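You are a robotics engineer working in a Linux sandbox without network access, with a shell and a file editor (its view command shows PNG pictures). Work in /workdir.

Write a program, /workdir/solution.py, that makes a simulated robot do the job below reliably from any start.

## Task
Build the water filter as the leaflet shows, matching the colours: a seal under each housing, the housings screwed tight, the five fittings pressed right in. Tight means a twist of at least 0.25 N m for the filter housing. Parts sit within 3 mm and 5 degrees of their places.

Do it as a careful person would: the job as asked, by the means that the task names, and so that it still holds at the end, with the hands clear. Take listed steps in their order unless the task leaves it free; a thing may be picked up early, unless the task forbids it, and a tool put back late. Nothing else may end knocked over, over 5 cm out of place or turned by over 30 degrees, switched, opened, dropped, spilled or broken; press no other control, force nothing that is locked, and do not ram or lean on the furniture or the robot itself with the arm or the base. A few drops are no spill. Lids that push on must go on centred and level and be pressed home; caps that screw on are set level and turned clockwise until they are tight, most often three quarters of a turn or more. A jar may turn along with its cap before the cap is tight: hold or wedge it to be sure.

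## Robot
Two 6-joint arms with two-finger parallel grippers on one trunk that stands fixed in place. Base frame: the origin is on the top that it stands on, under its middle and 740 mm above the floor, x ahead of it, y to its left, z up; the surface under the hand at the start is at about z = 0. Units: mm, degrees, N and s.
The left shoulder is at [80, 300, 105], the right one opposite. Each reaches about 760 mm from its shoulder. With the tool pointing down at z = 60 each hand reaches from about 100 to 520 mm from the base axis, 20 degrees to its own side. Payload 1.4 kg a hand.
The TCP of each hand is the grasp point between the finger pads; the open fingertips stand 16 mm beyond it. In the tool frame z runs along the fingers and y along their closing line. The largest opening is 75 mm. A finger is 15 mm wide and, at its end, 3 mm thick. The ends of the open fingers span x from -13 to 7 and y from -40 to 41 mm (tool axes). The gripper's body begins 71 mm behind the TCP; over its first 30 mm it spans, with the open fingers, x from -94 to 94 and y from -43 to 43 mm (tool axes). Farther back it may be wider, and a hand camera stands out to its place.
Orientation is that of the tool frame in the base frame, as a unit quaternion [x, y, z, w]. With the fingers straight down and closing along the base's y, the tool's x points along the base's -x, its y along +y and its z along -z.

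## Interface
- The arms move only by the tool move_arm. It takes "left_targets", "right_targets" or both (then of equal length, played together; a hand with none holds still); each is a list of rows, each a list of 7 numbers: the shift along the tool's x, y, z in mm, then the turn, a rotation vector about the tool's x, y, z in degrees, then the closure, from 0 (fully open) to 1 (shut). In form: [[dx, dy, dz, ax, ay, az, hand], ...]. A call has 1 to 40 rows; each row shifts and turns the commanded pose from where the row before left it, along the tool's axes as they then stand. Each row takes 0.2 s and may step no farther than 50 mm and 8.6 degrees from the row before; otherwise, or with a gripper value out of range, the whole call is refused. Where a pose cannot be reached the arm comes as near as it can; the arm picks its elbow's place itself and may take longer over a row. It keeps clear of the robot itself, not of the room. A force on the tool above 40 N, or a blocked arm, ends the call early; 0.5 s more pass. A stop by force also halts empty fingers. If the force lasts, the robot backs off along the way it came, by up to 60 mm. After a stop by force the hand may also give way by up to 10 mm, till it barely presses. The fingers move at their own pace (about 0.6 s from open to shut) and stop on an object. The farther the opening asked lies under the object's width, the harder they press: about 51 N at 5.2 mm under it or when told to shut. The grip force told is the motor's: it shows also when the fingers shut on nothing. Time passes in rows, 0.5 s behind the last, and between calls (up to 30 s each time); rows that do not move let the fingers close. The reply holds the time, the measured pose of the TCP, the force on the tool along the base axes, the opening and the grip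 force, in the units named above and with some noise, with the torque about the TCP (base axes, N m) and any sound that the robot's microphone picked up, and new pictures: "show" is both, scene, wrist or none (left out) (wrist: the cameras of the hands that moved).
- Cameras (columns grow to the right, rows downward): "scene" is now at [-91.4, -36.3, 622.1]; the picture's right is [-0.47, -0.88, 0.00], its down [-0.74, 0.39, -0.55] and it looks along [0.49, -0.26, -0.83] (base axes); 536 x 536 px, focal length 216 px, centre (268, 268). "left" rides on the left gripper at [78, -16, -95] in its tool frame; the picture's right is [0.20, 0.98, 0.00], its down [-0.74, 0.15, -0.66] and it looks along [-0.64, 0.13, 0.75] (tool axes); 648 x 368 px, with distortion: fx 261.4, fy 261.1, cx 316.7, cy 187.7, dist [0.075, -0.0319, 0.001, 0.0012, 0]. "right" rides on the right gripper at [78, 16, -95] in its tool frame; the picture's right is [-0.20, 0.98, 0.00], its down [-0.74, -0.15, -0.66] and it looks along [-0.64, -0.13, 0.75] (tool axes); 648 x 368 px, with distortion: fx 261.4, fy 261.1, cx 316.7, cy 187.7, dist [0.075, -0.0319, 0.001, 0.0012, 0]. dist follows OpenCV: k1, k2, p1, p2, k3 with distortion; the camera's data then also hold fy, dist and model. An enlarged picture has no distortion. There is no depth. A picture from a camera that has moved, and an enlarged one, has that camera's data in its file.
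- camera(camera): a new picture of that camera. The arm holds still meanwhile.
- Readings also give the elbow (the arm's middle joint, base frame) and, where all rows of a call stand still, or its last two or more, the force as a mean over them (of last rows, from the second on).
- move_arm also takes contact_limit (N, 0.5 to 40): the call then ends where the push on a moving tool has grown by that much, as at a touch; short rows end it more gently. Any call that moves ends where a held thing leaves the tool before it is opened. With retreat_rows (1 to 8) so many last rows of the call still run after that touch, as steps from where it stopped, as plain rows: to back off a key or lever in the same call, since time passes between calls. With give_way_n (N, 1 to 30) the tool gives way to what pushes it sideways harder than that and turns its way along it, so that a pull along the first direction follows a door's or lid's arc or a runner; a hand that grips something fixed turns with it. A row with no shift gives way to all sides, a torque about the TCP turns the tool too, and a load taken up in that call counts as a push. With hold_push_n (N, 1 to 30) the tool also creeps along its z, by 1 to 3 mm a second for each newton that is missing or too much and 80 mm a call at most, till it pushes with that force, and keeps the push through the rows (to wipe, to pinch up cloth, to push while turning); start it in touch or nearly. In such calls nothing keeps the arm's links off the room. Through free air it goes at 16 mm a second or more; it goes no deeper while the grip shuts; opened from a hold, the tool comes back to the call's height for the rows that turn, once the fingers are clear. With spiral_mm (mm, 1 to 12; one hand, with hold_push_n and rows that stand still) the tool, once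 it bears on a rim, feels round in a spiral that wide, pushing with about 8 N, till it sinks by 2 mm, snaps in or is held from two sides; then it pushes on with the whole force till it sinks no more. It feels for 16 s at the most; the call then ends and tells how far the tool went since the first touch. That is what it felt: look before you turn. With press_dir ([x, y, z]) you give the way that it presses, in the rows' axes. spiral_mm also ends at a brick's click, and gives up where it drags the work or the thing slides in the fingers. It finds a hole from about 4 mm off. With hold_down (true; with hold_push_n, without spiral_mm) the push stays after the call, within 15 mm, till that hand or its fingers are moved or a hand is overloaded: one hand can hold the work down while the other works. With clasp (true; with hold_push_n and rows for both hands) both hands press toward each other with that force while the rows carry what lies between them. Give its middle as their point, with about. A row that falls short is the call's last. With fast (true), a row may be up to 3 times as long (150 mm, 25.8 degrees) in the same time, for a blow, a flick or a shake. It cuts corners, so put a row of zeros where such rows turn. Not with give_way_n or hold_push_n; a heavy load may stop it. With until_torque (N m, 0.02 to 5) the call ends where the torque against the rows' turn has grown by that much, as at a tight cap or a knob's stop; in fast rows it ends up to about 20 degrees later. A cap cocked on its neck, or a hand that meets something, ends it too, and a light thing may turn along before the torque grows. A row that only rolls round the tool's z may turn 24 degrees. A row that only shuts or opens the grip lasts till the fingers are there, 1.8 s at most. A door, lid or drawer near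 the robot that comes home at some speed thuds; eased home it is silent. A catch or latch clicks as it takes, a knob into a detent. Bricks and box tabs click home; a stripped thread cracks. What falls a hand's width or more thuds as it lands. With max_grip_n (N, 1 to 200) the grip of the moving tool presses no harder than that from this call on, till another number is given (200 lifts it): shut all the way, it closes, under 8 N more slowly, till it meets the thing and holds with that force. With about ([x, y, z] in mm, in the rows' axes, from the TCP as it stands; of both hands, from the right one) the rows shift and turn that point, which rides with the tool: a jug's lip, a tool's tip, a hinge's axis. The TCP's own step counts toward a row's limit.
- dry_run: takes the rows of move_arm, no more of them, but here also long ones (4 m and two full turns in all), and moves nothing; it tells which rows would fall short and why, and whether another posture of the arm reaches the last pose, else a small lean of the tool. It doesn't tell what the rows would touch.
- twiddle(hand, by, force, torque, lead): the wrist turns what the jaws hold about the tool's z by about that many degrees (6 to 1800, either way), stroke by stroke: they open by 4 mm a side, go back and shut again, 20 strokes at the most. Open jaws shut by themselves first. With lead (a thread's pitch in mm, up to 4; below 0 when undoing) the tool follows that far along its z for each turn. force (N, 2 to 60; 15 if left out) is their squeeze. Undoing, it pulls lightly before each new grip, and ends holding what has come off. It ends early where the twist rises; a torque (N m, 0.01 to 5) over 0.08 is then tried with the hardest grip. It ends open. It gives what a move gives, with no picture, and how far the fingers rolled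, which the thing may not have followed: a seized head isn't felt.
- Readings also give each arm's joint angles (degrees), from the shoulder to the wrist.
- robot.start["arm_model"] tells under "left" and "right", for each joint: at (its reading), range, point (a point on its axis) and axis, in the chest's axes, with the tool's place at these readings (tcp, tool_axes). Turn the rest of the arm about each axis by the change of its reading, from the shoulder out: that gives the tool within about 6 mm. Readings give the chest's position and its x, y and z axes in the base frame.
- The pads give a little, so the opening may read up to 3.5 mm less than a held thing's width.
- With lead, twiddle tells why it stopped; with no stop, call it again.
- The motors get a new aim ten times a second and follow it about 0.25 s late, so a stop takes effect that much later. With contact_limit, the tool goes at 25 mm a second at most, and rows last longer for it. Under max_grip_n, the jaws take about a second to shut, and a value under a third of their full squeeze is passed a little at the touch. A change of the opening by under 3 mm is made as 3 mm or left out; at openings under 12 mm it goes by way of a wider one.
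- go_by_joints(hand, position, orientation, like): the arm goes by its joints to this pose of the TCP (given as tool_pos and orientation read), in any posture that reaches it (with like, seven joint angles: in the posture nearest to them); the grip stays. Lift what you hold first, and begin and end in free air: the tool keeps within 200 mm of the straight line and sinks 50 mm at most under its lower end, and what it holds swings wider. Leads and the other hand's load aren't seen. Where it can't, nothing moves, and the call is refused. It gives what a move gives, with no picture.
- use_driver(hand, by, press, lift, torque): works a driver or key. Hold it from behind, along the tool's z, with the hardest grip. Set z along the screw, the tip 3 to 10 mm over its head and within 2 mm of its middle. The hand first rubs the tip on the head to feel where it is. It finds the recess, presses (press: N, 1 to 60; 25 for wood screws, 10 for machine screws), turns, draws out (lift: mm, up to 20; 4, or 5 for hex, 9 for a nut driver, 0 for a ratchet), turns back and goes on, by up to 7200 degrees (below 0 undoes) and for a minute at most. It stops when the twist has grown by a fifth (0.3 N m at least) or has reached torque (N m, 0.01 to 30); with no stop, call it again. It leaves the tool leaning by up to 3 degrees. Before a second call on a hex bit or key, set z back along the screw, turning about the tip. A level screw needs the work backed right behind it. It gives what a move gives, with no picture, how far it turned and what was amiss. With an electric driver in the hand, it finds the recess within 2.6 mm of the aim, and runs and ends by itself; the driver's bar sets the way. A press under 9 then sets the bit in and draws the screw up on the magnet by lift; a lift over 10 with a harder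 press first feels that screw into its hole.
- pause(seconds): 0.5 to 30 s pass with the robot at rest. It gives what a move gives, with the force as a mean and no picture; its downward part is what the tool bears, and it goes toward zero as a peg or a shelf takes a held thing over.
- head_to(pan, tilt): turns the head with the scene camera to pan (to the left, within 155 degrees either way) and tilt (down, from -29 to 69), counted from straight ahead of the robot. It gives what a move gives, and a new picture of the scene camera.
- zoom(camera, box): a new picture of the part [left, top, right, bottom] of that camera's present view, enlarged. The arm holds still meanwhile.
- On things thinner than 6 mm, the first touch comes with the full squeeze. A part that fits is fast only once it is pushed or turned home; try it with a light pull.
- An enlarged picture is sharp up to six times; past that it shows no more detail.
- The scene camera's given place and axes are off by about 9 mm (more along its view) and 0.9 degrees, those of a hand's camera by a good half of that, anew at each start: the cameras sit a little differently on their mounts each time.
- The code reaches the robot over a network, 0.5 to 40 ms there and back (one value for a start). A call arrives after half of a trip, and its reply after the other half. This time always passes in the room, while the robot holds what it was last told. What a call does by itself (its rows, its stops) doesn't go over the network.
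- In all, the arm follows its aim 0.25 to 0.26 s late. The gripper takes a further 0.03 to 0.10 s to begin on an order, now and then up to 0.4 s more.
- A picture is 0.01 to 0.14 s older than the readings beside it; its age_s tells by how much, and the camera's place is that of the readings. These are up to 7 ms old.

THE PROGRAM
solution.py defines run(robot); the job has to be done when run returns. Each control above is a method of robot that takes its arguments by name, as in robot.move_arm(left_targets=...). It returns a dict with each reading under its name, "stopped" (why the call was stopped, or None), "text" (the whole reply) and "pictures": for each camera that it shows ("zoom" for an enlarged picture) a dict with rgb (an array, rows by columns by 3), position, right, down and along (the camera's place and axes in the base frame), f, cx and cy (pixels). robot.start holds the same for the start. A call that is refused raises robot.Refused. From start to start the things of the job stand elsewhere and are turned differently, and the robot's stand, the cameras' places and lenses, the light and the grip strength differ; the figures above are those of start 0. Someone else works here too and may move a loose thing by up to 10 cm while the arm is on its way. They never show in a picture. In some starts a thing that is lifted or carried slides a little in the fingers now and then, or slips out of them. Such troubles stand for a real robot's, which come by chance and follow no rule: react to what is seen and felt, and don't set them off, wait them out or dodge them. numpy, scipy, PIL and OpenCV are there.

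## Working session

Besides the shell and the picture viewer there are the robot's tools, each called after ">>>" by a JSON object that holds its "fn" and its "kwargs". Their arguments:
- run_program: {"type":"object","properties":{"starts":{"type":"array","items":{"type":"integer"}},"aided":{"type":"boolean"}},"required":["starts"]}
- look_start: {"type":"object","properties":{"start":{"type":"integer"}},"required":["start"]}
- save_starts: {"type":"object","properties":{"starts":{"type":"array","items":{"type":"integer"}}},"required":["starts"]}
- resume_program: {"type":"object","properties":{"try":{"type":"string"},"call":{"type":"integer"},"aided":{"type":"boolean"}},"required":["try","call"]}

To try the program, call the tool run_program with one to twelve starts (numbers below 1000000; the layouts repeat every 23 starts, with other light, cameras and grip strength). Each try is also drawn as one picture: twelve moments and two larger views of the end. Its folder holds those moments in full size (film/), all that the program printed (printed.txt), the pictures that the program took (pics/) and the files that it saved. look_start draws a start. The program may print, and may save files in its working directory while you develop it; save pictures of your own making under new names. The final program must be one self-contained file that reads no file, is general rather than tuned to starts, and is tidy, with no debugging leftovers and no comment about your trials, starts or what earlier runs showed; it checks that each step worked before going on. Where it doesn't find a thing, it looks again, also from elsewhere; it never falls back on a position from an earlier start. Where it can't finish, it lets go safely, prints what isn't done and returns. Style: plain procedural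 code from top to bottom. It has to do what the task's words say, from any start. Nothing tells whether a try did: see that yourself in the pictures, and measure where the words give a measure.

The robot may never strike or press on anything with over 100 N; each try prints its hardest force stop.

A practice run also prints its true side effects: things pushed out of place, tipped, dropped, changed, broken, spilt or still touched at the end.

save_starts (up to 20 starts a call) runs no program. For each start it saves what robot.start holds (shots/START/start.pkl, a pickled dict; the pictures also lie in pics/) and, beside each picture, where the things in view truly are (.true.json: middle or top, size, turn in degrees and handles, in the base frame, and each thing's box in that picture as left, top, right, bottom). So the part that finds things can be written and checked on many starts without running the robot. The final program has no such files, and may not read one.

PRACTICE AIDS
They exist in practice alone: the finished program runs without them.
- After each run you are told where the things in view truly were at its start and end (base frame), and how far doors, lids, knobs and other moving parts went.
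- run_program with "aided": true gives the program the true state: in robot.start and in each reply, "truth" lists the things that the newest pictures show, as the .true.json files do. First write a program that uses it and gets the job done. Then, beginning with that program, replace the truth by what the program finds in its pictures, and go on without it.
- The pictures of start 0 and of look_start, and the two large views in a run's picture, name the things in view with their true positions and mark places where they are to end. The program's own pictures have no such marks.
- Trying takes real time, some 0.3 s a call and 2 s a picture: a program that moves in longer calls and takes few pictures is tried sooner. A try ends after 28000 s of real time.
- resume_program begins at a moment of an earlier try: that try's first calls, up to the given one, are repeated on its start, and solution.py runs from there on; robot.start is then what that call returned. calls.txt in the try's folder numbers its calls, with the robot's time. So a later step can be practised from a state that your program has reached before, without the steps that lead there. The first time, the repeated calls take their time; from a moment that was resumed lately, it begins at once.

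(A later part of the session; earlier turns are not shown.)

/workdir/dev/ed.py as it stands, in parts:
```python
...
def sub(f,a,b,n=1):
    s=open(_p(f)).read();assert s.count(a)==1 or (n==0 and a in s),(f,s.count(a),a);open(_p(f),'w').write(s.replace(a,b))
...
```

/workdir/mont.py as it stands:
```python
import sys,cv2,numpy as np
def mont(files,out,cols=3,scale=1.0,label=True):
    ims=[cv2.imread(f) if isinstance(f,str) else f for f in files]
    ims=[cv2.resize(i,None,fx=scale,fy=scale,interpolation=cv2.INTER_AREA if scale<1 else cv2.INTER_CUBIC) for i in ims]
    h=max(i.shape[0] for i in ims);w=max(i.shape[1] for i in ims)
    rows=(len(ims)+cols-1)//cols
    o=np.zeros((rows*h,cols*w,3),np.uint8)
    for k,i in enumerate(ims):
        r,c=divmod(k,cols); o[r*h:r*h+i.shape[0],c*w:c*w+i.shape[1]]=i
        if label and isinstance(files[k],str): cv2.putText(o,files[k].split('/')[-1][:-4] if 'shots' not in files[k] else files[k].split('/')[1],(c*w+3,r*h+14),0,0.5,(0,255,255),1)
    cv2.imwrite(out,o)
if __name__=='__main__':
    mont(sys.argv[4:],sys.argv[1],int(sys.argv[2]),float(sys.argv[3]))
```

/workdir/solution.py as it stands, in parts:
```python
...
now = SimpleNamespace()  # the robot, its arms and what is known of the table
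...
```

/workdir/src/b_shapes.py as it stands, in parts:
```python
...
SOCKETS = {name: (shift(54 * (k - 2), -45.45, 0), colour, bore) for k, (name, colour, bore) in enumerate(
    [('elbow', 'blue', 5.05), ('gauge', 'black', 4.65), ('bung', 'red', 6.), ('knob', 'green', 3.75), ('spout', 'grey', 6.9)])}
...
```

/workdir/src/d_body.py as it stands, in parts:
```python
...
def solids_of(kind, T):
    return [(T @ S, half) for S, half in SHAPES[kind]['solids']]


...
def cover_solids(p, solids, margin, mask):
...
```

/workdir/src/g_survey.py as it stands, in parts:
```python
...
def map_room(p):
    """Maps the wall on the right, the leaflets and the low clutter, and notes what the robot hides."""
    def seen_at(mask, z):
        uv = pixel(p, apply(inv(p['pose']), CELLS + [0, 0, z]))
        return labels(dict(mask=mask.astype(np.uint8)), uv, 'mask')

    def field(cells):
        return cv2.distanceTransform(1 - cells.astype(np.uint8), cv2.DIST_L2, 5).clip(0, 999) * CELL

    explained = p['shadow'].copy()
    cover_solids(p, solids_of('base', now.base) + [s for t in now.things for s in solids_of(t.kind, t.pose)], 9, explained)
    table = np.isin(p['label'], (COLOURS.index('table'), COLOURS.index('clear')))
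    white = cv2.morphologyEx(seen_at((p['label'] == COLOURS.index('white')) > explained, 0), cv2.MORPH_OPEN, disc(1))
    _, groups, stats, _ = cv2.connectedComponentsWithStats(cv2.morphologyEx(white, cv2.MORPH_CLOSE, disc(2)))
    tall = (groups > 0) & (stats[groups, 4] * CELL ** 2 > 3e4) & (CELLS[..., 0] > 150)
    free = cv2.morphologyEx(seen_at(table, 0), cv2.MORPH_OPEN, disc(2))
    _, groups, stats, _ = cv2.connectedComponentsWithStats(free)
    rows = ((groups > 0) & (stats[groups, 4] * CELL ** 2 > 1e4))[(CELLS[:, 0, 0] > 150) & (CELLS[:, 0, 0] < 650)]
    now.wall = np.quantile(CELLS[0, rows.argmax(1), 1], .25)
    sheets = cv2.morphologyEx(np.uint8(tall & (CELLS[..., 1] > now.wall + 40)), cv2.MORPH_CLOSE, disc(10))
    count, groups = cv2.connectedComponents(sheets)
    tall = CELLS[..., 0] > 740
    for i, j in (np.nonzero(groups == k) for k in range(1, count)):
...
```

```bash
cd /workdir && cat src/l_*.py src/z_*.py dev/debug.py dev/M.py dev/scan.py
```

```text
# ---------------------------------------------------------------- mounting things on the base

TIGHT = .34  # N m of twist beyond that of free turning
MISSES = np.mgrid[-4:4.1:.25, -4:4.1:.25, :1].reshape(3, -1).T  # where an opening may be, from where it appears to be
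TURNING = dict(GRASPS, housing=np.array([
    SimpleNamespace(tool=G, width=width, opening=opening, cost=cost, back=np.zeros(3)) for height in (97, 88, 76)
    for G, width, opening, cost in across(56, (height,), (0,), spare=14, leans=range(-60, 61, 15), cost=(97 - height) / 20)]))


def seat_for(kind, colour):
    """A thing's place on the base, with heights counted from there.

    turned counts a housing's steps of ten degrees.
    It is brought in at rise, meets the rim unless it is centred to within play, is in once it is below inside,
    and is lowered to short with the given push.
    """
    if kind in SOCKETS:
        pose, heights, push = SOCKETS[kind][0] @ shift(0, 0, SOCKET_TOP - 15), (24, 15, 11, 1.5, 1.1), 9
    else:
        pose = NECKS[colour] @ shift(0, 0, DECK)
        heights, push = {'seal': ((28, 15, 18, 13, 1.6), 0), 'housing': ((104, 15, 13.2, 10, 1.6), 4)}.get(kind, ((32, 23, 12, 0, 2.4), 2))
    return SimpleNamespace(kind=kind, colour=colour, pose=pose, push=push, thing=None, hand=None,
                           sits=False, snapped=False, tight=False, turned=0, **dict(zip(('rise', 'rim', 'inside', 'short', 'play'), heights)))


def offset_from(hand, seat):
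    """Looks at the held thing over its seat; gives the seat's place and the thing's offset from it."""
    arm, p = now.arms[hand], observe(hand)
    require(p['held'], f'the {seat.kind} has slipped out')
    require(p['base seen'] or p['base shown'] < .2, 'the base is not to be seen')
    place = (p['base'] @ seat.pose)[:3, 3]
    print('  off', len(now.log), f"base {p['base score']:.2f}", place - (now.base @ seat.pose)[:3, 3], (arm.tool @ arm.in_hand)[:3, 3] - place, (arm.tool @ arm.in_hand)[:2, 2] / DEG, arm.force)  #dbg
    return place, (arm.tool @ arm.in_hand)[:3, 3] - place


def push_home(hand, seat, tool):
    """Pushes the fitting that the hand holds harder and harder, till it snaps in."""
    arm, q, push = now.arms[hand], inverse(hand, tool)[0], 16
    for _ in range(7):
        seat.snapped = seat.snapped or 'snap' in drive(hand, [q], 5, press=push, still=2)['text']
        print('  push', len(now.log), f'{push:.0f}', seat.snapped, (inv(tool) @ now.arms[hand].tool)[:3, 3], now.arms[hand].force)  #dbg
        if seat.snapped or size(arm.force) > 35 or push > 36:
            break
        push += min(4.5, 36.5 - size(arm.force))
    drive(hand, [q], 12, press=1)


def insert(hand, seat, spin):
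    """Lowers the held thing into its seat, trying other spots as long as it meets the rim."""
    arm, fitting = now.arms[hand], seat.kind in SOCKETS
    odds, aim, drift = np.exp(-(size(MISSES) / 2.2) ** 2), np.zeros(3), np.zeros(3)
    catches = np.exp(-(size(MISSES[:, None] - MISSES) / seat.play) ** 4)

    def tool_at(height):
        facing = arm.tool @ arm.in_hand if SHAPES[seat.kind]['round'] else now.base @ seat.pose @ spin
        return shift(*place + aim - drift + height * UP) @ turn(2, np.arctan2(facing[1, 0], facing[0, 0])) @ inv(arm.in_hand)

    planned = arm.in_hand
    place, off = offset_from(hand, seat)
    require(size(apply(arm.in_hand @ inv(planned), [(0, 0, 0), (0, 0, -60)]) - [(0, 0, 0), (0, 0, -60)]).max() < 9,
            f'the {seat.kind} has slid in the fingers')
    if seat.kind == 'housing':
        pinpoint(hand, tool_at(seat.rise), tool_at(seat.rise - 12), arm.in_hand[:3, 3], 2)
        drive(hand, line(hand, tool_at(78)), 8, still=2)
        require(short_of(hand, tool_at(78)) < 10, 'the housing has caught on the cartridge')
    for _ in range(12 if fitting else 4 if seat.kind == 'seal' else 7):
        drive(hand, line(hand, tool_at(seat.rim + 8)), 10, still=2)
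        place, off = offset_from(hand, seat)
        pinpoint(hand, tool_at(seat.rim + 4), tool_at(seat.rim - 6), arm.in_hand[:3, 3], seat.play * .6)
        path = line(hand, tool_at(seat.short - 1))
        seat.snapped = 'snap' in drive(hand, [*path, path[-1]], 5, press=[0] * len(path) + [seat.push], still=2)['text']
        place, off = offset_from(hand, seat)
        if seat.snapped or off[2] < seat.inside and size(off[:2]) < (2 if seat.kind == 'seal' else 5):
            break
        require(off[2] < seat.rim + 7, f'something is in the way of the {seat.kind}')
        drive(hand, line(hand, tool_at(seat.rim + 3)), 10)
        ray = place + off - (arm.tool @ arm.eye)[:3, 3]
        odds *= 1 - .8 * np.exp(-(size(MISSES - off * [1, 1, 0]) / seat.play) ** 4)
        odds *= np.exp(-(size(MISSES + ray * [1, 1, 0] * np.clip(seat.rim - off[2], -2, 2) / ray[2]) / 4) ** 2)
        aim, drift = MISSES[(catches @ odds).argmax()], np.clip(drift + .5 * (off - aim) * [1, 1, 0], -4, 4)
        print('  MISS', len(now.log), 'next', aim, drift)  #dbg
    else:
        require(seat.kind == 'seal', f'the {seat.kind} does not go in')
    aim, drift = np.zeros((2, 3)) if fitting else (aim, drift)
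    if fitting and rate_pushes(hand, arm.tool @ arm.in_hand, [present_grasp(hand)])[0] < 8:
        push_home(hand, seat, tool_at(0))
    elif seat.push:
        drive(hand, line(hand, tool_at(off[2] + 1))[-1:], 12)


def measure(seat):
    """The seated thing's pose from its seat, as the hand's camera shows it from here or else from nearby; None if it is not seen."""
    thing, play = seat.thing, .3 if seat.kind in SOCKETS else 1
    facing = levelled(inv(now.base) @ thing.pose)[:3, :3]
    for view in range(4):
        if view:
            seat.hand = stand_off(seat.hand, thing)
        p = observe(seat.hand, thing)
        T = p['base'] @ seat.pose
        T[:3, :3] = T[:3, :3] @ facing
        yaws = [0] if SHAPES[thing.kind]['round'] else range(-40 - 40 * view, 41 + 40 * view, 10)
        guesses = [raised(T, height) @ turn(2, yaw * DEG) for height in (0, 6, 12) for yaw in yaws]
        score, S = max((settle(thing.kind, S, p, [4, 2.5, 1.5, 1], (play, play, 4, 1, 1, 20)) for S in guesses), key=lambda fit: fit[0])
        found = inv(p['base'] @ seat.pose) @ S
        now.notes.append(('fit', len(now.log), thing.kind, inv(p['pose']) @ S, score))  #dbg
        print('  measured', len(now.log), f"{score:.2f} base {p['base score']:.2f}", untwist(found) * [1, 1, 1, 57, 57, 57])  #dbg
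        if score > .45 and p['base seen']:
            thing.pose = now.base @ seat.pose @ shift(0, 0, found[2, 3]) @ turn(2, untwist(levelled(found))[5])
            return found
    return None


def holder():
    return next((hand for hand, arm in now.arms.items() if arm.held), None)


def still_outside(hand, seat):
    """Whether the hand still holds the thing and has not got it into its seat."""
    arm, p = now.arms[hand], observe(hand)
    off = (arm.tool @ arm.in_hand - p['base'] @ seat.pose)[:3, 3]
    return p['held'] and not seat.snapped and (off[2] > seat.inside or size(off[:2]) > 8)


def bring(seat):
    """Brings a thing to its seat, by way of the table where it has to be gripped anew, and lets go of it there."""
    for _ in range(5):
        plan = None if holder() else fetch(seat.kind, seat)
        hand = holder()
        arm = now.arms[hand]
        cost = rate_seats(hand, arm.held, seat, [present_grasp(hand)])[:, 0]
        if arm.doubts < 2 and cost.min() < (40 if plan is None or plan.place is None else 2):
            break
        lay_down(hand, seat)
    require(arm.held, f'the {seat.kind} cannot be brought to its place')
    spin = SPINS[cost.argmin()]
    print('SEAT', len(now.log), seat.kind, f'{cost.min():.1f}', cost.argmin() * 15)  #dbg
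    checkpoint('held ' + seat.kind)  #dbg
    arm.doubts += 1
    travel(hand, inverse(hand, raised(now.base @ seat.pose @ spin, seat.rise + 4) @ inv(arm.in_hand))[0])
    if not attempt(insert, hand, seat, spin) and still_outside(hand, seat):
        arm.held.trouble[hand] += 1.5
        drive(hand, line(hand, raised(arm.tool, max(5, seat.rise + seat.pose[2, 3] - (arm.tool @ arm.in_hand)[2, 3]))), 10)
        require(False, f'the {seat.kind} has to be brought in anew')
    arm.held.seat, seat.thing, seat.hand = seat, arm.held, hand
    let_go(hand)


def unseat(seat, complaint):
    """Takes a thing that turns out not to be in its seat for a loose one again."""
    thing = seat.thing
    thing.seat = seat.thing = None
    seat.sits, seat.turned = False, 0
    relocate(seat.hand, thing)
    require(False, complaint)


def mount(seat):
    """Puts a thing in its seat and checks how it sits."""
    if not seat.thing:
        bring(seat)
    found = measure(seat)
    height = found[2, 3] if found is not None else 0 if seat.kind in SOCKETS else np.inf
    if not seat.snapped and height > (13.3 if seat.kind == 'housing' else 11 if seat.kind in SOCKETS else 3):
        unseat(seat, f'the {seat.kind} does not sit right')
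    seat.sits = True
    checkpoint('mounted ' + seat.kind)  #dbg


def plan_stroke(thing, angles):
    """The hand and grasp that can best turn a seated thing, and through which of the angles."""
    grasps, best = TURNING[thing.kind], (np.inf,)
    for hand in hands():
        cost = rate_holds(hand, thing, thing.pose @ turn(2, angles), grasps, 0)
        for first in range(36 if thing.kind == 'housing' else 1):
            total = (np.maximum.accumulate(cost[first:])[1:] / 2 + [grasp.cost for grasp in grasps] + thing.trouble[hand]
                     + 2.5 * angles[-1] / (angles[first + 1:, None] - angles[first]))
            last, g = np.unravel_index(total.argmin(), total.shape)
            best = min(best, (total.min(), hand, grasps[g], angles[first:first + last + 2]), key=lambda plan: plan[0])
    require(len(best) > 1, f'the {thing.kind} cannot be turned')
    print('STROKE', len(now.log), f'{best[0]:.1f}', best[1], inv(best[2].tool)[:3, 2], inv(best[2].tool)[:3, 3], best[3][[0, -1]] / DEG)  #dbg
    return best[1:]


def close_in(hand, thing, grasp, angles):
    """Brings the open fingers round a seated thing; gives the postures that turn it through the angles."""
    tools = thing.pose @ turn(2, angles) @ grasp.tool
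    path = np.array(way_out(hand, inverse(hand, tools[0])[0], hand_balls(hand, grasp.opening), obstacles(hand)))
    was = now.base @ thing.seat.pose
    travel(hand, path[-1], grasp.opening)
    drive(hand, path[-1:], 8)
    correction = shift(*(observe(hand)['base'] @ thing.seat.pose - was)[:3, 3])
    require(size(correction[:3, 3]) < 9, 'the base has moved')
    drive(hand, inverse(hand, correction @ forward(hand, path[::-1]))[0], 9, still=2)
    return inverse(hand, correction @ tools)[0]


def tighten(seat):
    """Screws a housing down, stroke by stroke, till the twist rises, and checks that it has come down."""
    thing = seat.thing
    hand, grasp, angles = plan_stroke(thing, -10 * DEG * np.arange(61))
    arm, stroke, seat.hand = now.arms[hand], close_in(hand, thing, grasp, angles), hand
    felt, squeeze, limit, at = [.06] * 3, 26, seat.turned + 200, 0
    while felt[-1] < np.median(felt) + TIGHT and seat.turned < limit:
        if at == 0:
            grip(hand, 0, squeeze)
            require(abs(arm.opening - grasp.width) < 6, 'the fingers missed the housing')
        some = stroke[at + 1:at + (4 if seat.turned < 75 else 2)]
        drive(hand, some, 15, press=squeeze / 6, max_grip_n=squeeze)
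        at, seat.turned = at + len(some), seat.turned + len(some)
        felt.append(arm.torque[2])
        print('  turn', len(now.log), seat.turned, (inv(forward(hand, some[-1])) @ arm.tool)[:3, 3], arm.force, (arm.torque * 100).round(), arm.opening)  #dbg
        if felt[-1] > np.median(felt) + TIGHT / 2:
            squeeze = min(squeeze + 10, 56)
        if at == len(stroke) - 1 and felt[-1] < np.median(felt) + TIGHT:
            drive(hand, some[-1:], 15, still=0)
            grip(hand, grasp.opening)
            drive(hand, stroke[::-1], 28, still=2)
            at = 0
    drive(hand, stroke[at:at + 1], 15, still=0)
    grip(hand, grasp.opening)
    withdraw(hand)
    found = measure(seat)
    require(seat.turned < limit and (found is None or found[2, 3] < 8), 'the housing is not tight')
    seat.tight = True


def press(seat):
    """Grips a fitting anew that has not snapped into its socket yet, and pushes it home."""
    thing, options = seat.thing, []
    poses, grasps = spun(thing.kind, thing.pose), GRASPS[thing.kind]
    for hand in hands():
        cost = rate_holds(hand, thing, poses, grasps, 0) + rate_pushes(hand, poses, grasps) + [grasp.cost for grasp in grasps]
        options.append((cost.min() + thing.trouble[hand], hand, *np.unravel_index(cost.argmin(), cost.shape)))
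    cost, hand, spin, g = min(options)
    print('PRESS', len(now.log), f'{cost:.1f}', hand, inv(grasps[g].tool)[:3, 2], inv(grasps[g].tool)[:3, 3])  #dbg
    require(cost < np.inf, f'the {thing.kind} cannot be pressed')
    thing.trouble[hand] += 4
    seat.hand = hand
    q = close_in(hand, thing, grasps[g], np.array([spin * 15 * DEG]))[0]
    grip(hand, 0, 55)
    gripped = now.arms[hand].opening > 3
    if gripped:
        push_home(hand, seat, raised(forward(hand, q), (now.base @ seat.pose - thing.pose)[2, 3]))
    grip(hand, grasps[g].opening)
    withdraw(hand)
    found = measure(seat)
    if found is None and not gripped:
        unseat(seat, f'the {thing.kind} is not in its socket')
    require(seat.snapped or found is not None and found[2, 3] < 1.5, f'the {thing.kind} is not pressed home')
    seat.snapped = True


def align(seat):
    """Turns a fitting in its socket till it points as the leaflet shows."""
    thing = seat.thing
    for _ in range(9):
        found = measure(seat)
        require(found is not None, f'the {thing.kind} is not to be seen')
        angle = -untwist(found)[5]
        if abs(angle) < 2.2 * DEG:
            return
        seat.hand, grasp, angles = plan_stroke(thing, np.linspace(0, angle, 2 + int(abs(angle) / (10 * DEG))))
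        stroke = close_in(seat.hand, thing, grasp, angles)
        grip(seat.hand, 0)
        drive(seat.hand, stroke, 8, press=1, still=2)
        thing.pose = thing.pose @ turn(2, angles[-1])
        grip(seat.hand, grasp.opening)
        withdraw(seat.hand)
    require(False, f'the {thing.kind} does not point the right way')


# ---------------------------------------------------------------- the job

def recover():
    """Notes the approach that failed, gets both hands clear and finds out whether they still hold anything."""
    now.failures.append(now.goal)
    for hand, arm in now.arms.items():
        if size(arm.q - PARK) > .15:
            if arm.held:
                attempt(check_hold, hand, observe(hand))
            elif arm.closure == 1:
                attempt(grip, hand, min(arm.opening + 12, 75))
            attempt(withdraw, hand)


def complete(seat):
    """Does what is left to do at a seat."""
    if not seat.sits:
        mount(seat)
    if seat.kind == 'housing' and not seat.tight:
        tighten(seat)
    if seat.kind in SOCKETS and not seat.snapped:
        press(seat)
    if not SHAPES[seat.kind]['round']:
        align(seat)


def plan_job():
    """The seats in the leaflet's order; of the necks, the one farthest from the arms comes first."""
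    necks = sorted(NECKS, key=lambda colour: -min(size((now.base @ NECKS[colour])[:2, 3] - (60, y)) for y in (-300, 300)))
    fittings = [seat_for(kind, SOCKETS[kind][1]) for kind in ('bung', 'gauge', 'elbow', 'spout', 'knob')]
    now.seats = [seat_for(kind or colour, colour) for kind in ('seal', None, 'housing') for colour in necks] + fittings
    now.seats += [seat for seat in fittings if not SHAPES[seat.kind]['round']]  # a last look at which way they point


def build():
    while now.seats:
        setbacks = 0
        while not attempt(complete, now.seats[0]):
            recover()
            setbacks += 1
            require(len(now.log) < 1600, 'too long')  #dbg
            require(setbacks < 10, f'giving up on the {now.seats[0].kind}')
        seat = now.seats[0]  #dbg
        now.seats, now.failures = now.seats[1:], []
        checkpoint('done ' + seat.kind)  #dbg


def prepare():
    survey()
    calibrate()
    search(8)
    plan_job()
    checkpoint('prepared')  #dbg


def run(robot):
    wake(robot)
    if attempt(prepare):
        attempt(build)
        for seat in now.seats:
            print(f'Not done: the {seat.kind} at the {seat.colour} seat')
    else:
        print('Not done: nothing has been built')
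    if holder():
        attempt(lay_down, holder(), now.seats[0])
    for hand in SIDE:
        attempt(park, hand)


import pickle, time, traceback, zlib
cv2.setNumThreads(1)
np.set_printoptions(precision=1, suppress=True, linewidth=200)


def state():
    d = {k: v for k, v in vars(now).items() if k not in ('robot', 'log', 'notes')}
    if 'scene' in d:
        d['scene'] = {k: v for k, v in d['scene'].items() if k not in ('image', 'screens', 'known')}
    return zlib.compress(pickle.dumps(d), 1)


def checkpoint(name=''):
    n = len(now.log)
    open(f'state_{n}.pkl', 'wb').write(state())
    print('==', n, name, 'cpu %.0f' % time.process_time(), 't %.0f' % max([l[2].get('time_s', 0) for l in now.log if l] + [0]), flush=True)


def dump():
    pickle.dump((now.log, now.notes), open('log.pkl', 'wb'))


def restore(robot, path):
    vars(now).update(pickle.loads(zlib.decompress(open(path, 'rb').read())))
    now.robot, now.notes = robot, []
    vars(now).setdefault('stale', False), vars(now).setdefault('failures', []), vars(now).setdefault('goal', ('right', np.eye(4)))
    [vars(t).setdefault('doubtful', t.kind == 'housing' and not t.seat and t.pose is not None) for t in now.things], [vars(a).setdefault('width', a.opening) for a in now.arms.values()]
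    for seat in now.seats:
        vars(seat).update(vars(seat_for(seat.kind, seat.colour)), **{k: v for k, v in vars(seat).items() if k in ('thing', 'snapped', 'turned', 'hand', 'sits', 'tight')})
    now.log = [None] * int(path.split('_')[-1][:-4])
    take_readings(robot.start)


def quietly(job):
    """Sends the debug prints to trace.txt and shows only the setbacks."""
    import sys
    out, sys.stdout = sys.stdout, open('trace.txt', 'w', buffering=1)
    try:
        job()
    except BaseException:
        print('CRASH', ' | '.join(l.strip() for l in traceback.format_exc().splitlines() if not set(l) <= set(' ~^'))[-600:])
    finally:
        sys.stdout = out
        dump()
        lines = [l for l in open('trace.txt') if l.startswith(('Setback', 'Not done', 'CRASH'))]
        print(''.join([l[9:] for l in lines if l.startswith('Setback')][:6] + [l for l in lines if l.startswith('Not')][:1] + [l for l in lines if l.startswith('CRASH')]), 'calls', len(now.log), 'cpu %.0f' % time.process_time())


if 'run' in globals():
    real_run = run

    def run(robot):
        quietly(lambda: real_run(robot))
import sys,zlib,traceback,glob,pickle,time,json;sys.path.insert(0,'/workdir')
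for _f in sorted(glob.glob('/workdir/src/*.py')): exec(compile(open(_f).read(),_f,'exec'))
from mont import mont
np.set_printoptions(precision=2,suppress=True,linewidth=200)
def runlog(d): return pickle.load(open(d+'/log.pkl','rb'))
def runpic(d,L,i,cam):
    p=dict(L[i][2]['pictures'][cam]);f=f'{d}/pics/{i:03d}_{cam}.png';p['rgb']=cv2.imread(f)[...,::-1].copy();return p
def old_survey(d):
    L=runlog(d);sc=runpic(d,L,2,'scene');n=[i for i,l in enumerate(L) if l[0]=='camera'][0]
    big=cv2.resize(sc['rgb'],None,fx=4,fy=4,interpolation=cv2.INTER_CUBIC)
    for i in range(3,n):
        u,v=L[i][1]['box'][:2];t=runpic(d,L,i,'zoom')['rgb'];o=big[4*v:4*v+536,4*u:4*u+536];o[:]=np.clip(t*(o.mean((0,1))/t.mean((0,1))),0,255)
    b=np.array([L[i][1]['box'] for i in range(3,n)])*4;u,v=b[:,:2].min(0);U,V=b[:,2:].max(0)
    return dict(sc,rgb=big[v:V,u:U].copy(),f=sc['f']*4,cx=sc['cx']*4-u,cy=sc['cy']*4-v),L[n][2]['truth']
SURV=sorted(glob.glob('/workdir/runs/00[89]_start*'))
KIND={'filter base':'base','seal ring':'seal','sediment cartridge':'yellow','carbon cartridge':'black','resin cartridge':'orange','filter housing':'housing','inlet elbow':'elbow','pressure gauge':'gauge','drain bung':'bung','tap knob':'knob','swan spout':'spout'}
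def show(p,g=1.4): return np.clip(p['image'][...,::-1]*g,0,255).astype(np.uint8)
def paint(im,p,m,Tc,col=(0,255,255),z=1,screens=()):
    c=outline(m,Tc,p,600)
    for u in (pixel(p,apply(Tc,c['points']))+.5)*z-.5: cv2.circle(im,tuple(np.round(u).astype(int).tolist()),1 if z>1 else 0,col,-1)
def crop(p,m,Tc,n=260,screens=(),pad=1.4):
    uv=pixel(p,apply(Tc,m['faces'].reshape(-1,3)));w=min(np.ptp(uv,axis=0).max()*pad,700);c=(uv.min(0)+uv.max(0))/2;z=n/w
    A=np.array([[z,0,n/2-z*c[0]],[0,z,n/2-z*c[1]]]);im=cv2.warpAffine(show(p),A,(n,n),flags=cv2.INTER_CUBIC)
    for u in pixel(p,apply(Tc,outline(m,Tc,p,150)['points'])): cv2.circle(im,tuple(np.round(A@np.r_[u,1]).astype(int).tolist()),1,(0,255,255),-1)
    return im
PAL=np.array([(150,120,90),(255,255,255),(0,0,0),(0,0,220),(0,130,255),(0,230,230),(90,150,190),(0,170,0),(255,50,0),(255,200,120)],np.uint8)
def load(path):
    vars(now).update(pickle.loads(zlib.decompress(open(path,'rb').read())));now.log=[];now.notes=[]
def looks_of(run):
    d=glob.glob(f'/workdir/runs/{run}*')[0];log,notes=pickle.load(open(d+'/log.pkl','rb'))
    looks=[n for n in notes if n[0]=='look'];files=sorted(glob.glob(d+'/pics/*_right.png')+glob.glob(d+'/pics/*_left.png'),key=lambda f:int(f.split('/')[-1].split('_')[0]))[-len(looks):]
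    for n,fn in zip(looks,files):
        p=picture(dict(n[8],rgb=cv2.imread(fn)[...,::-1].copy()));p['screens'].append(screen(p,apply(inv(n[4]),hand_faces(n[5]))));p['pose']=n[3];p['n']=n[2];p['note']=n
        yield p
def sheet(ims,k):
    ims=list(ims);ims+=[ims[0]*0]*(-len(ims)%k);cv2.imwrite('/tmp/a.png',np.vstack([np.hstack(ims[i:i+k]) for i in range(0,len(ims),k)]))
def checkpoint(name=''): pass
def states(d): return sorted(glob.glob(d+'/state_*.pkl'),key=lambda f:int(f.split('_')[-1][:-4]))
def state_before(d,n):
    fs=states(d);ok=[f for f in fs if int(f.split('_')[-1][:-4])<=n];load(ok[-1] if ok else fs[0]);return (ok or fs)[-1 if ok else 0]
def at(run,n):
    d=glob.glob('/workdir/runs/'+run+'*')[0];f=state_before(d,n)
    log,notes=pickle.load(open(d+'/log.pkl','rb'))
    for l in log[max(0,n-40):n]:
        if l: take_readings(l[2])
    for t in now.things: vars(t).setdefault('doubtful',False)
    for a in now.arms.values(): vars(a).setdefault('width',a.opening)
    vars(now).setdefault('failures',[]);now.log=[None]*n
    return f
# offline: the planning costs of each seat in turn, from 'prepared' states
exec(open('/workdir/dev/M.py').read())
import io,contextlib
cv2.setNumThreads(1)
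for run in sys.argv[1:]:
    d=glob.glob('/workdir/runs/'+run+'*')[0]
    n=[int(l.split()[1]) for l in open(d+'/trace.txt') if l.startswith('==') and 'prepared' in l]
    if not n: continue
    at(run,n[0]);plan_job();out=[]
    for seat in now.seats[:14]:
        loose=[t for t in things_of(seat.kind) if not t.seat]
        if not loose: out.append(seat.kind[:3]+' none');continue
        t0=time.time();plan=plan_fetch(loose,seat)
        g=GRASPS[seat.kind];s=min(rate_seats(h,loose[0],seat,g).min() for h in hands())
        pk=min(rate_picks(h,t,t.pose,g).min() for h in hands() for t in loose)
        th=plan.thing if plan else loose[0]
        out.append(f"{seat.kind[:3]} "+(f"{plan.cost:.0f}{'r'*(plan.place is not None)}{'o'*plan.grasp.odd}" if plan else 'X')+(f'({pk:.0f}+{s:.0f})' if not plan or plan.cost>8 else ''))
        th.seat=seat;seat.thing=th;th.pose=now.base@seat.pose@shift(0,0,5*(seat.kind=='housing'))
    print(run,now.base[:2,3].round(),round(np.degrees(np.arctan2(now.base[1,0],now.base[0,0]))),' | '.join(out),flush=True)
```

```bash
cd /workdir && sed -n 160,168p src/b_shapes.py; cat dev/ed.py dev/resume.py dev/sum.py dev/pick.py dev/zoomfit.py dev/room.py dev/tr.sh; ls runs | tail -40 | tr '\n' ' '; df -h . | tail -1; cp -r src src_045
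```

```text
        [can(4.75, 0, 15), can(9, 15, 41), can(6.3, 0, 24.2, NOZZLE)], 'blue', (0, 0, 29), 120, 2.5, [(90, 0), (90, 180)],
        across(33, (31,), (6, 10, 12.5), (0,), -7.6) + across(33, (31,), (6, 10, 12.5), (180,), 7.6)
        + across(18, (28,), (2, 8), (90, 270)), False),
    'gauge': shape(
        [lathe(stem(4.25) + [(6, 15), (6, 21)], 'brass'), lathe([(6, 21), (17, 21), (17, 37), (15.3, 37)], 'black', sides=32),
         lathe([(15.3, 37), (0, 37)], 'white', sides=32)],
        [can(5, 0, 21), can(17, 21, 37)], 'black white', (0, 0, 27), 100, 2.5, [(0, 0), (90, 0), (58, 0), (180, 0)],
        across(34, (29, 32), (3, 8, 11))),
    'bung': shape(
import glob as _g
def _p(f): return _g.glob('/workdir/src/'+f+'*')[0]
def sub(f,a,b,n=1):
    s=open(_p(f)).read();assert s.count(a)==1 or (n==0 and a in s),(f,s.count(a),a);open(_p(f),'w').write(s.replace(a,b))
def redef(f,name,text):
    import re
    s=open(_p(f)).read();m=re.search(r'^def '+name+r'\(.*?(?=^\n\n\S|\Z)',s,re.S|re.M);assert m,name
    open(_p(f),'w').write(s[:m.start()]+text.strip('\n')+'\n'+s[m.end():])
# usage: resume.py RUNFOLDER CALL [step] : builds a solution.py that goes on from a checkpoint
import sys,os,glob
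d=glob.glob('/workdir/runs/'+sys.argv[1]+'*')[0] if not os.path.isdir('/workdir/runs/'+sys.argv[1]) else '/workdir/runs/'+sys.argv[1]
n=sys.argv[2];count=int(sys.argv[3]) if len(sys.argv)>3 else 99
open('/tmp/r.py','w').write(f'''
def go(robot):
    restore(robot,'{d}/state_{n}.pkl')
    del now.seats[{count}:]
    {sys.argv[4] if len(sys.argv)>4 else 'pass'}
    attempt(build)
    for seat in now.seats: print('Not done:',seat.kind)
    for hand in SIDE: attempt(park, hand)
def run(robot):
    quietly(lambda: go(robot))
''')
os.system('cd /workdir && python build.py /tmp/r.py')
print(os.path.basename(d),n)
# usage: sum.py RUN : the setbacks of each try in short
import sys,glob,re
for d in sorted(glob.glob(f'/workdir/runs/{sys.argv[1]}*')):
    L=open(d+'/trace.txt').read().split('\n');out=[];last=None
    for i,l in enumerate(L):
        if l.startswith('Setback'):
            t=l[9:].replace('the ','');n=L[i+1].split()[1]
            if 'brought in anew' in t: continue
            t=re.sub(r'in row \d+ \(\w+ hand\): ','',t)
            if t==last: out[-1]+='+'
            else: out.append(f'{n} {t}')
            last=t
        elif l.startswith('==') and 'done' in l: out.append('['+l.split()[3][:3]+l.split()[1]+']');last=None
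        elif l.startswith('CRASH'): out.append(l)
    print(d.split('_')[-1],'; '.join(out).replace(']; [',' '),'\n')
# usage: pick.py RUN:n,n RUN:n ... : hand pictures with fits from several runs
exec(open('/workdir/dev/M.py').read())
ims=[]
for a in sys.argv[1:]:
    run,ns=a.split(':');ns=[int(n) for n in ns.split(',')]
    d=glob.glob(f'/workdir/runs/{run}*')[0];log,notes=pickle.load(open(d+'/log.pkl','rb'))
    looks=[n for n in notes if n[0]=='look'];files=sorted(glob.glob(d+'/pics/*_right.png')+glob.glob(d+'/pics/*_left.png'),key=lambda f:int(f.split('/')[-1].split('_')[0]))[-len(looks):]
    for want in ns:
        n,fn=min(zip(looks,files),key=lambda x:abs(x[0][2]-want))
        h,i=n[1:3];p=picture(dict(n[8],rgb=cv2.imread(fn)[...,::-1].copy()))
        p['screens'].append(screen(p,apply(inv(n[4]),hand_faces(n[5]))))
        im=show(p,1.25);txt=f'{run[-2:]}:{i}'
        for f in notes:
            if f[0]=='fit' and f[1]==i: paint(im,p,SHAPES[f[2]],f[3],(0,255,0) if f[2]=='base' else (0,255,255));txt+=f' {f[2]} {f[4]:.2f}'
        cv2.putText(im,txt,(5,20),0,.6,(0,0,255),2);ims.append(im)
sheet(ims,2 if len(ims)<5 else 3)
# usage: zoomfit.py RUN:n,n ... : hand pictures enlarged round the held thing's foot; top row plain, below with fits
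exec(open('/workdir/dev/M.py').read())
A,B=[],[];W=int(sys.argv[1])
for a in sys.argv[2:]:
    run,ns=a.split(':');ns=[int(n) for n in ns.split(',')]
    d=glob.glob(f'/workdir/runs/{run}*')[0];log,notes=pickle.load(open(d+'/log.pkl','rb'))
    looks=[n for n in notes if n[0]=='look'];files=sorted(glob.glob(d+'/pics/*_right.png')+glob.glob(d+'/pics/*_left.png'),key=lambda f:int(f.split('/')[-1].split('_')[0]))[-len(looks):]
    for want in ns:
        n,fn=min(zip(looks,files),key=lambda x:abs(x[0][2]-want))
        h,i=n[1:3];p=picture(dict(n[8],rgb=cv2.imread(fn)[...,::-1].copy()))
        fits=[f for f in notes if f[0]=='fit' and f[1]==i];f=[f for f in fits if f[2]!='base'][0]
        c=pixel(p,apply(f[3],(0,0,15)));z=320/W;M=np.array([[z,0,160-z*c[0]],[0,z,160-z*c[1]]])
        im=cv2.warpAffine(show(p,1.3),M,(320,320),flags=cv2.INTER_CUBIC);cv2.putText(im,f'{run[-2:]}:{i} {f[4]:.2f}',(5,20),0,.6,(0,0,255),2);A.append(im.copy())
        for f in fits:
            for u in pixel(p,apply(f[3],outline(SHAPES[f[2]],f[3],p,900)['points'])): cv2.circle(im,tuple(np.round(M@np.r_[u,1]).astype(int).tolist()),1,(0,255,0) if f[2]=='base' else (0,255,255),-1)
        B.append(im)
sheet(A+B,len(A))
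# usage: room.py RUN:n ... : the room map from above
exec(open('/workdir/dev/M.py').read())
def room_image():
    im=np.full(CELLS.shape[:2]+(3,),255,np.uint8)
    for (top,lean,f),c in zip(now.fields,((90,90,90),(180,220,255),(90,160,255),(0,60,255))): im[f==0]=c
    im[CELLS[...,1]<now.wall]=(200,200,200);im[now.unseen>0]=im[now.unseen>0]*.88
    for h,c in ((3,(0,160,0)),(40,(160,0,0)),(100,(160,0,160))):
        im[np.min([distance(s,CELLS+[0,0,h]) for s in obstacles('right')],0)<0]=c
    im=cv2.resize(im[::-1,::-1][:,90:390],None,fx=3,fy=3,interpolation=0)
    for t in now.things:
        if t.pose is not None and not t.seat:
            x,y,_=middle(t);cv2.putText(im,t.kind[:3],(int((796-y)/4*3-270),int((796-x)/4*3)),0,.45,(0,0,0),1)
    return im
if __name__=='__main__':
    ims=[]
    for a in sys.argv[1:]:
        run,n=a.split(':');at(run,int(n));im=room_image();cv2.putText(im,a,(5,20),0,.6,(0,0,255),2);ims.append(im)
    sheet(ims,min(len(ims),2))
#!/bin/bash
# usage: tr.sh RUN from to [regex to drop]
awk -v a=$2 -v b=$3 '{ if ($1!="Setback:" && match($0,/ [0-9]+ /)) { n=substr($0,RSTART+1,RLENGTH-2)+0 } if (n>=a && n<=b) print }' /workdir/runs/$1*/trace.txt | grep -vE "^   at [0-9]+ \[.[a-z]|^  turn|^== .* held|${4:-XXXX}" | cut -c1-150 | sed 's/  */ /g'
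030_start9 031_start22 032_start22 033_start22 034_start22 035_start22 036_start0 036_start13 036_start17 037_start22 038_start22 039_start22 040_start22 041_start22 042_start22 043_start23 043_start24 043_start25 043_start26 043_start27 043_start28 043_start29 043_start30 043_start31 043_start32 043_start33 043_start34 044_start26 045_start35 045_start36 045_start37 045_start38 045_start39 045_start40 045_start41 045_start42 045_start43 045_start44 045_start45 045_start46 /dev/vda        252G   11G   71G  14% /
```

```bash
cd /workdir && python - <<'E'
exec(open('/workdir/dev/ed.py').read())
sub('g',"""    explained = p['shadow'].copy()
    cover_solids(p, solids_of('base', now.base) + [s for t in now.things for s in solids_of(t.kind, t.pose)], 9, explained)
""","""    explained = p['shadow']
    cover_solids(p, solids_of('base', now.base), 9, explained)
    for thing in now.things:
        if not thing.seat:
            cover_solids(p, solids_of(thing.kind, thing.pose), 14 if thing.kind in SOCKETS else 9, explained)
""")
E
python dev/sum.py 045_start40; python dev/sum.py 043_start26; python dev/sum.py 043_start27; grep -n "spout" runs/045_start40/trace.txt | head -30
```

```text
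start40 [sea105 sea127 sea146 ora177 yel199]; 217 right arm was stopped force on tool passed its limit at 40 N (readings are from after stop); [bla234 hou354 hou470]; 505 housing has caught on cartridge; 557 housing does not go in; 581 housing has caught on cartridge; [hou693 bun751 gau795]; 807 right arm was stopped held thing left tool; 808 elbow has slipped out; [elb888]; 908 spout has slid in fingers; 999 spout is not in its socket; 1008 spout cannot be reached+++++++; 1015 giving up on spout 

start26 [sea69 sea88 sea107 yel128 bla159 ora182 hou300 hou435 hou577 bun648 gau683 elb771]; 871 spout does not go in+; 1050 spout cannot be brought to its place++; 1308 spout cannot be reached++++; 1314 giving up on spout 

start27 [sea90 sea109 sea129 ora150 bla194 yel217 hou336]; 365 housing has slid in fingers; [hou473]; 520 base is not to be seen+++; [hou679 bun724 gau750]; 794 left arm was stopped arm was blocked; [elb824]; 835 spout has slid in fingers; 926 something is in way of spout; 947 spout cannot be reached+++++++; 954 giving up on spout 

14:  found spout 0.81 [ 274.8 -564.8   33.2] [-0.  0.  1.]
586:PLAN 889 spout 9.7 right [ 250.2 -567.6   33.2]   [ 0.3  0.  -1. ] [-14.5  -0.   57.1] [-26.3   0.   -9.5]
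587:  seen 893 spout 0.61 0.72 [ 250.7 -569.4   35.6] [ 0.4 -1.8  2.4] [-0.1  0.   1. ]
595:SEAT 905 spout 9.9 150
596:== 905 held spout cpu 324 t 2035
599:Setback: the spout has slid in the fingers
602:Setback: the spout has to be brought in anew
605:SEAT 912 spout 14.4 165
606:== 912 held spout cpu 328 t 2052
652:== 981 mounted spout cpu 339 t 2181
658:  seen 997 spout -0.10 0.35 [ 188.8 -427.2   67.9] [-0.3  6.3  0. ] [-0. -0.  1.]
659:  seen 999 spout 0.40 0.89 [ 169.2 -423.    36.7] [-19.9  10.5 -31.1] [ 0.9 -0.4 -0.1]
660:Setback: the spout is not in its socket
662:  found spout 0.59 [ 214.4 -450.4   39.3] [ 1.  -0.2  0. ]
663:Setback: the spout cannot be reached
665:Setback: the spout cannot be reached
667:Setback: the spout cannot be reached
669:Setback: the spout cannot be reached
671:Setback: the spout cannot be reached
673:Setback: the spout cannot be reached
675:Setback: the spout cannot be reached
677:Setback: the spout cannot be reached
679:Setback: giving up on the spout
681:Not done: the spout at the grey seat
684:Not done: the spout at the grey seat
```

```bash
cd /workdir && dev/tr.sh 045_start40 889 1008 | head -90; python dev/pick.py 045_start40:904,907,914,979,985,999
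```

```text
PLAN 889 spout 9.7 right [ 250.2 -567.6 33.2] [ 0.3 0. -1. ] [-14.5 -0. 57.1] [-26.3 0. -9.5]
 seen 893 spout 0.61 0.72 [ 250.7 -569.4 35.6] [ 0.4 -1.8 2.4] [-0.1 0. 1. ]
 at 896 [ 0.4 -0.7 -0.8] [ 2.9 -1.6 -0.6]
 grip 897 8.4 9.4 [ 0.7 0.1 -0.7] [1.9 0.5 0.4]
 held 900 0.68 [-0.3 -0.2 2.1] 1.2 8.4
 drawn 900 4.5 0.86 [ 253.2 -568.8 14.2]
 held 904 0.64 [0.3 0.3 0.4] 3.2 8.4
 drawn 904 8 0.91 [ 257.3 -569.7 6.1]
 held 905 0.65 [-0.4 -0.1 -0.5] 0.6 8.4
SEAT 905 spout 9.9 150
 held 908 0.46 [-6.9 0.6 17.1] 10.8 8.4
 off 908 base 0.63 [ 1.3 -1.3 0. ] [-16.9 -4.4 8.9] [11. 2.9] [0.8 1.4 1.7]
Setback: the spout has slid in the fingers
 held 909 0.55 [ 1.2 0.6 -1.1] 0.1 8.4
Setback: the spout has to be brought in anew
 held 911 0.49 [ 5.1 0.3 -11.9] 11.8 8.4
SEAT 912 spout 14.4 165
 held 914 0.63 [-0.5 -0.4 -1.8] 0.6 8.4
 off 914 base 0.64 [ 0.6 -0.6 0.1] [-4.9 -2. 27.2] [1. 0.1] [-0.2 0.8 0.4]
 held 916 0.62 [ 0.9 0.1 -0.2] 0.6 8.4
 off 916 base 0.60 [ 0.2 -0.1 0. ] [-1.6 -1. 21.4] [ 0.7 -0.7] [-0.2 -0.8 0.3]
 held 921 0.65 [0.3 0.1 0.7] 2.0 8.4
 off 921 base 0.43 [-0.7 -3.4 -2.4] [ 3.2 0.1 11.9] [0.3 1.7] [-3.4 -0.7 18.2]
 MISS 922 next [0. 0. 0.] [1.6 0.1 0. ]
 held 924 0.62 [-0.1 0.2 -0.2] 0.2 8.4
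 off 924 base 0.60 [1.3 0.1 0.1] [-3.1 -3.2 20.2] [-0.4 -0. ] [ 1.3 -0.4 -2.7]
 held 928 0.60 [-0.7 -0.1 -0.5] 1.2 8.4
 off 928 base 0.51 [ 0.5 -2.8 -3.2] [-2.9 -0.1 13.6] [0.6 1.2] [-2.6 0.7 19. ]
 MISS 929 next [-0.2 0. 0. ] [ 0.1 -0. 0. ]
 held 931 0.61 [-0.4 0.1 0.2] 1.2 8.4
 off 931 base 0.58 [ 0.4 0.4 -0.2] [-0.3 -2.6 19.8] [1. 0.3] [-0.2 0.4 -2.2]
 held 935 0.60 [-0. 0.1 -0.6] 0.7 8.4
 off 935 base 0.55 [-0.6 -4. -2.2] [ 5.6 3.3 12.7] [-1.1 0. ] [-2.1 -1.6 17.7]
 MISS 936 next [-0.2 0. 0. ] [3. 1.6 0. ]
 held 938 0.60 [-0.3 -0.2 0.4] 0.3 8.4
 off 938 base 0.58 [ 0.9 -0. -0.3] [-3.9 -4.8 20.8] [-0.4 0.2] [ 0.4 2. -1.8]
 held 944 0.62 [1.1 0.1 0.8] 1.4 8.4
 off 944 base 0.53 [ 1. -3.4 -1.7] [-1. 0.6 11.3] [0.1 0.8] [-2.1 -0.5 19.3]
 MISS 945 next [ 0.2 -0.2 0. ] [2.7 1.9 0. ]
 held 947 0.66 [ 0.4 -0.1 0. ] 0.4 8.6
 off 947 base 0.61 [ 0.8 -1.1 0.2] [-0.9 -3.3 21.9] [0. 0.1] [ 0.6 2.1 -1.9]
 held 950 0.72 [ 0.6 -0.3 0.3] 0.2 8.6
 off 950 base 0.56 [ 0.9 -3.6 -2.1] [ 0.4 -0.2 11.1] [-0.9 0.5] [-1.5 -0.9 17.8]
 MISS 951 next [-0.8 -0.8 0. ] [2.7 2. 0. ]
 held 953 0.72 [0.1 0.1 0.1] 0.2 8.4
 off 953 base 0.57 [ 0.9 -0.8 0.6] [-3.8 -4. 19.9] [ 0.2 -0. ] [ 0.8 -0.5 -1. ]
 held 959 0.77 [ 0.2 0.1 -0.2] 0.3 8.4
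 off 959 base 0.58 [ 0.9 -3.4 -2.1] [-3.5 -2.2 11.3] [-0.3 0.9] [-4.5 -0.6 18.1]
 MISS 960 next [-0.5 -0.8 0. ] [1.3 1.2 0. ]
 held 962 0.77 [ 0.1 -0.1 -0.2] 0.2 8.6
 off 962 base 0.63 [ 1.2 -0.1 1.3] [-2.4 -3.9 20.6] [ 0.3 -0. ] [-1.4 -0.7 -1.9]
 held 966 0.71 [ 0.3 0.1 -0.1] 0.5 8.6
 off 966 base 0.54 [-0.2 -4.1 -1.4] [ 3. 0.9 10.7] [-0.7 0.1] [-2.5 -0.7 15.2]
 push 967 16 False [ 6. 0.1 -6.7] [-3.1 1.3 23.7]
 push 968 20 False [ 5.7 0.3 -5.4] [-1.9 0.1 27.5]
 push 969 25 False [ 5.6 0.2 -4.4] [-0.7 0.1 28.5]
 push 970 30 False [ 5.7 0.9 -3.8] [-2.9 2.5 33.4]
 push 971 32 False [ 5.4 1. -3.6] [-1.9 1.3 35.8]
 measured 975 0.30 base 0.75 [ -0.4 -0.1 5.2 1. 0.9 135.7]
 measured 977 0.23 base 0.77 [ 0. 0. -0.1 0. 0.1 -115.3]
 measured 979 0.30 base 0.77 [ 0. -0.1 -1.6 -0.1 -0.1 -86. ]
 measured 981 0.31 base 0.80 [ 0. 0. 7.3 0.1 0.1 -74.8]
== 981 mounted spout cpu 339 t 2181
PRESS 981 5.3 right [ 0.3 0. -1. ] [-14.5 0. 57.1]
 measured 990 0.38 base 0.70 [ -0.4 0.1 15.7 1.7 -0.1 178. ]
 measured 992 0.23 base 0.73 [ -0.1 -0. -0.7 -0.2 0.2 -175.8]
 measured 994 0.14 base 0.72 [ -0.2 -0.1 4.1 -0.4 0.1 -85.2]
 measured 996 0.23 base 0.66 [ -0.1 0.1 -0.6 -0.1 0.3 -134.3]
 seen 997 spout -0.10 0.35 [ 188.8 -427.2 67.9] [-0.3 6.3 0. ] [-0. -0. 1.]
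 seen 999 spout 0.40 0.89 [ 169.2 -423. 36.7] [-19.9 10.5 -31.1] [ 0.9 -0.4 -0.1]
Setback: the spout is not in its socket
 found spout 0.59 [ 214.4 -450.4 39.3] [ 1. -0.2 0. ]
Setback: the spout cannot be reached
Setback: the spout cannot be reached
```

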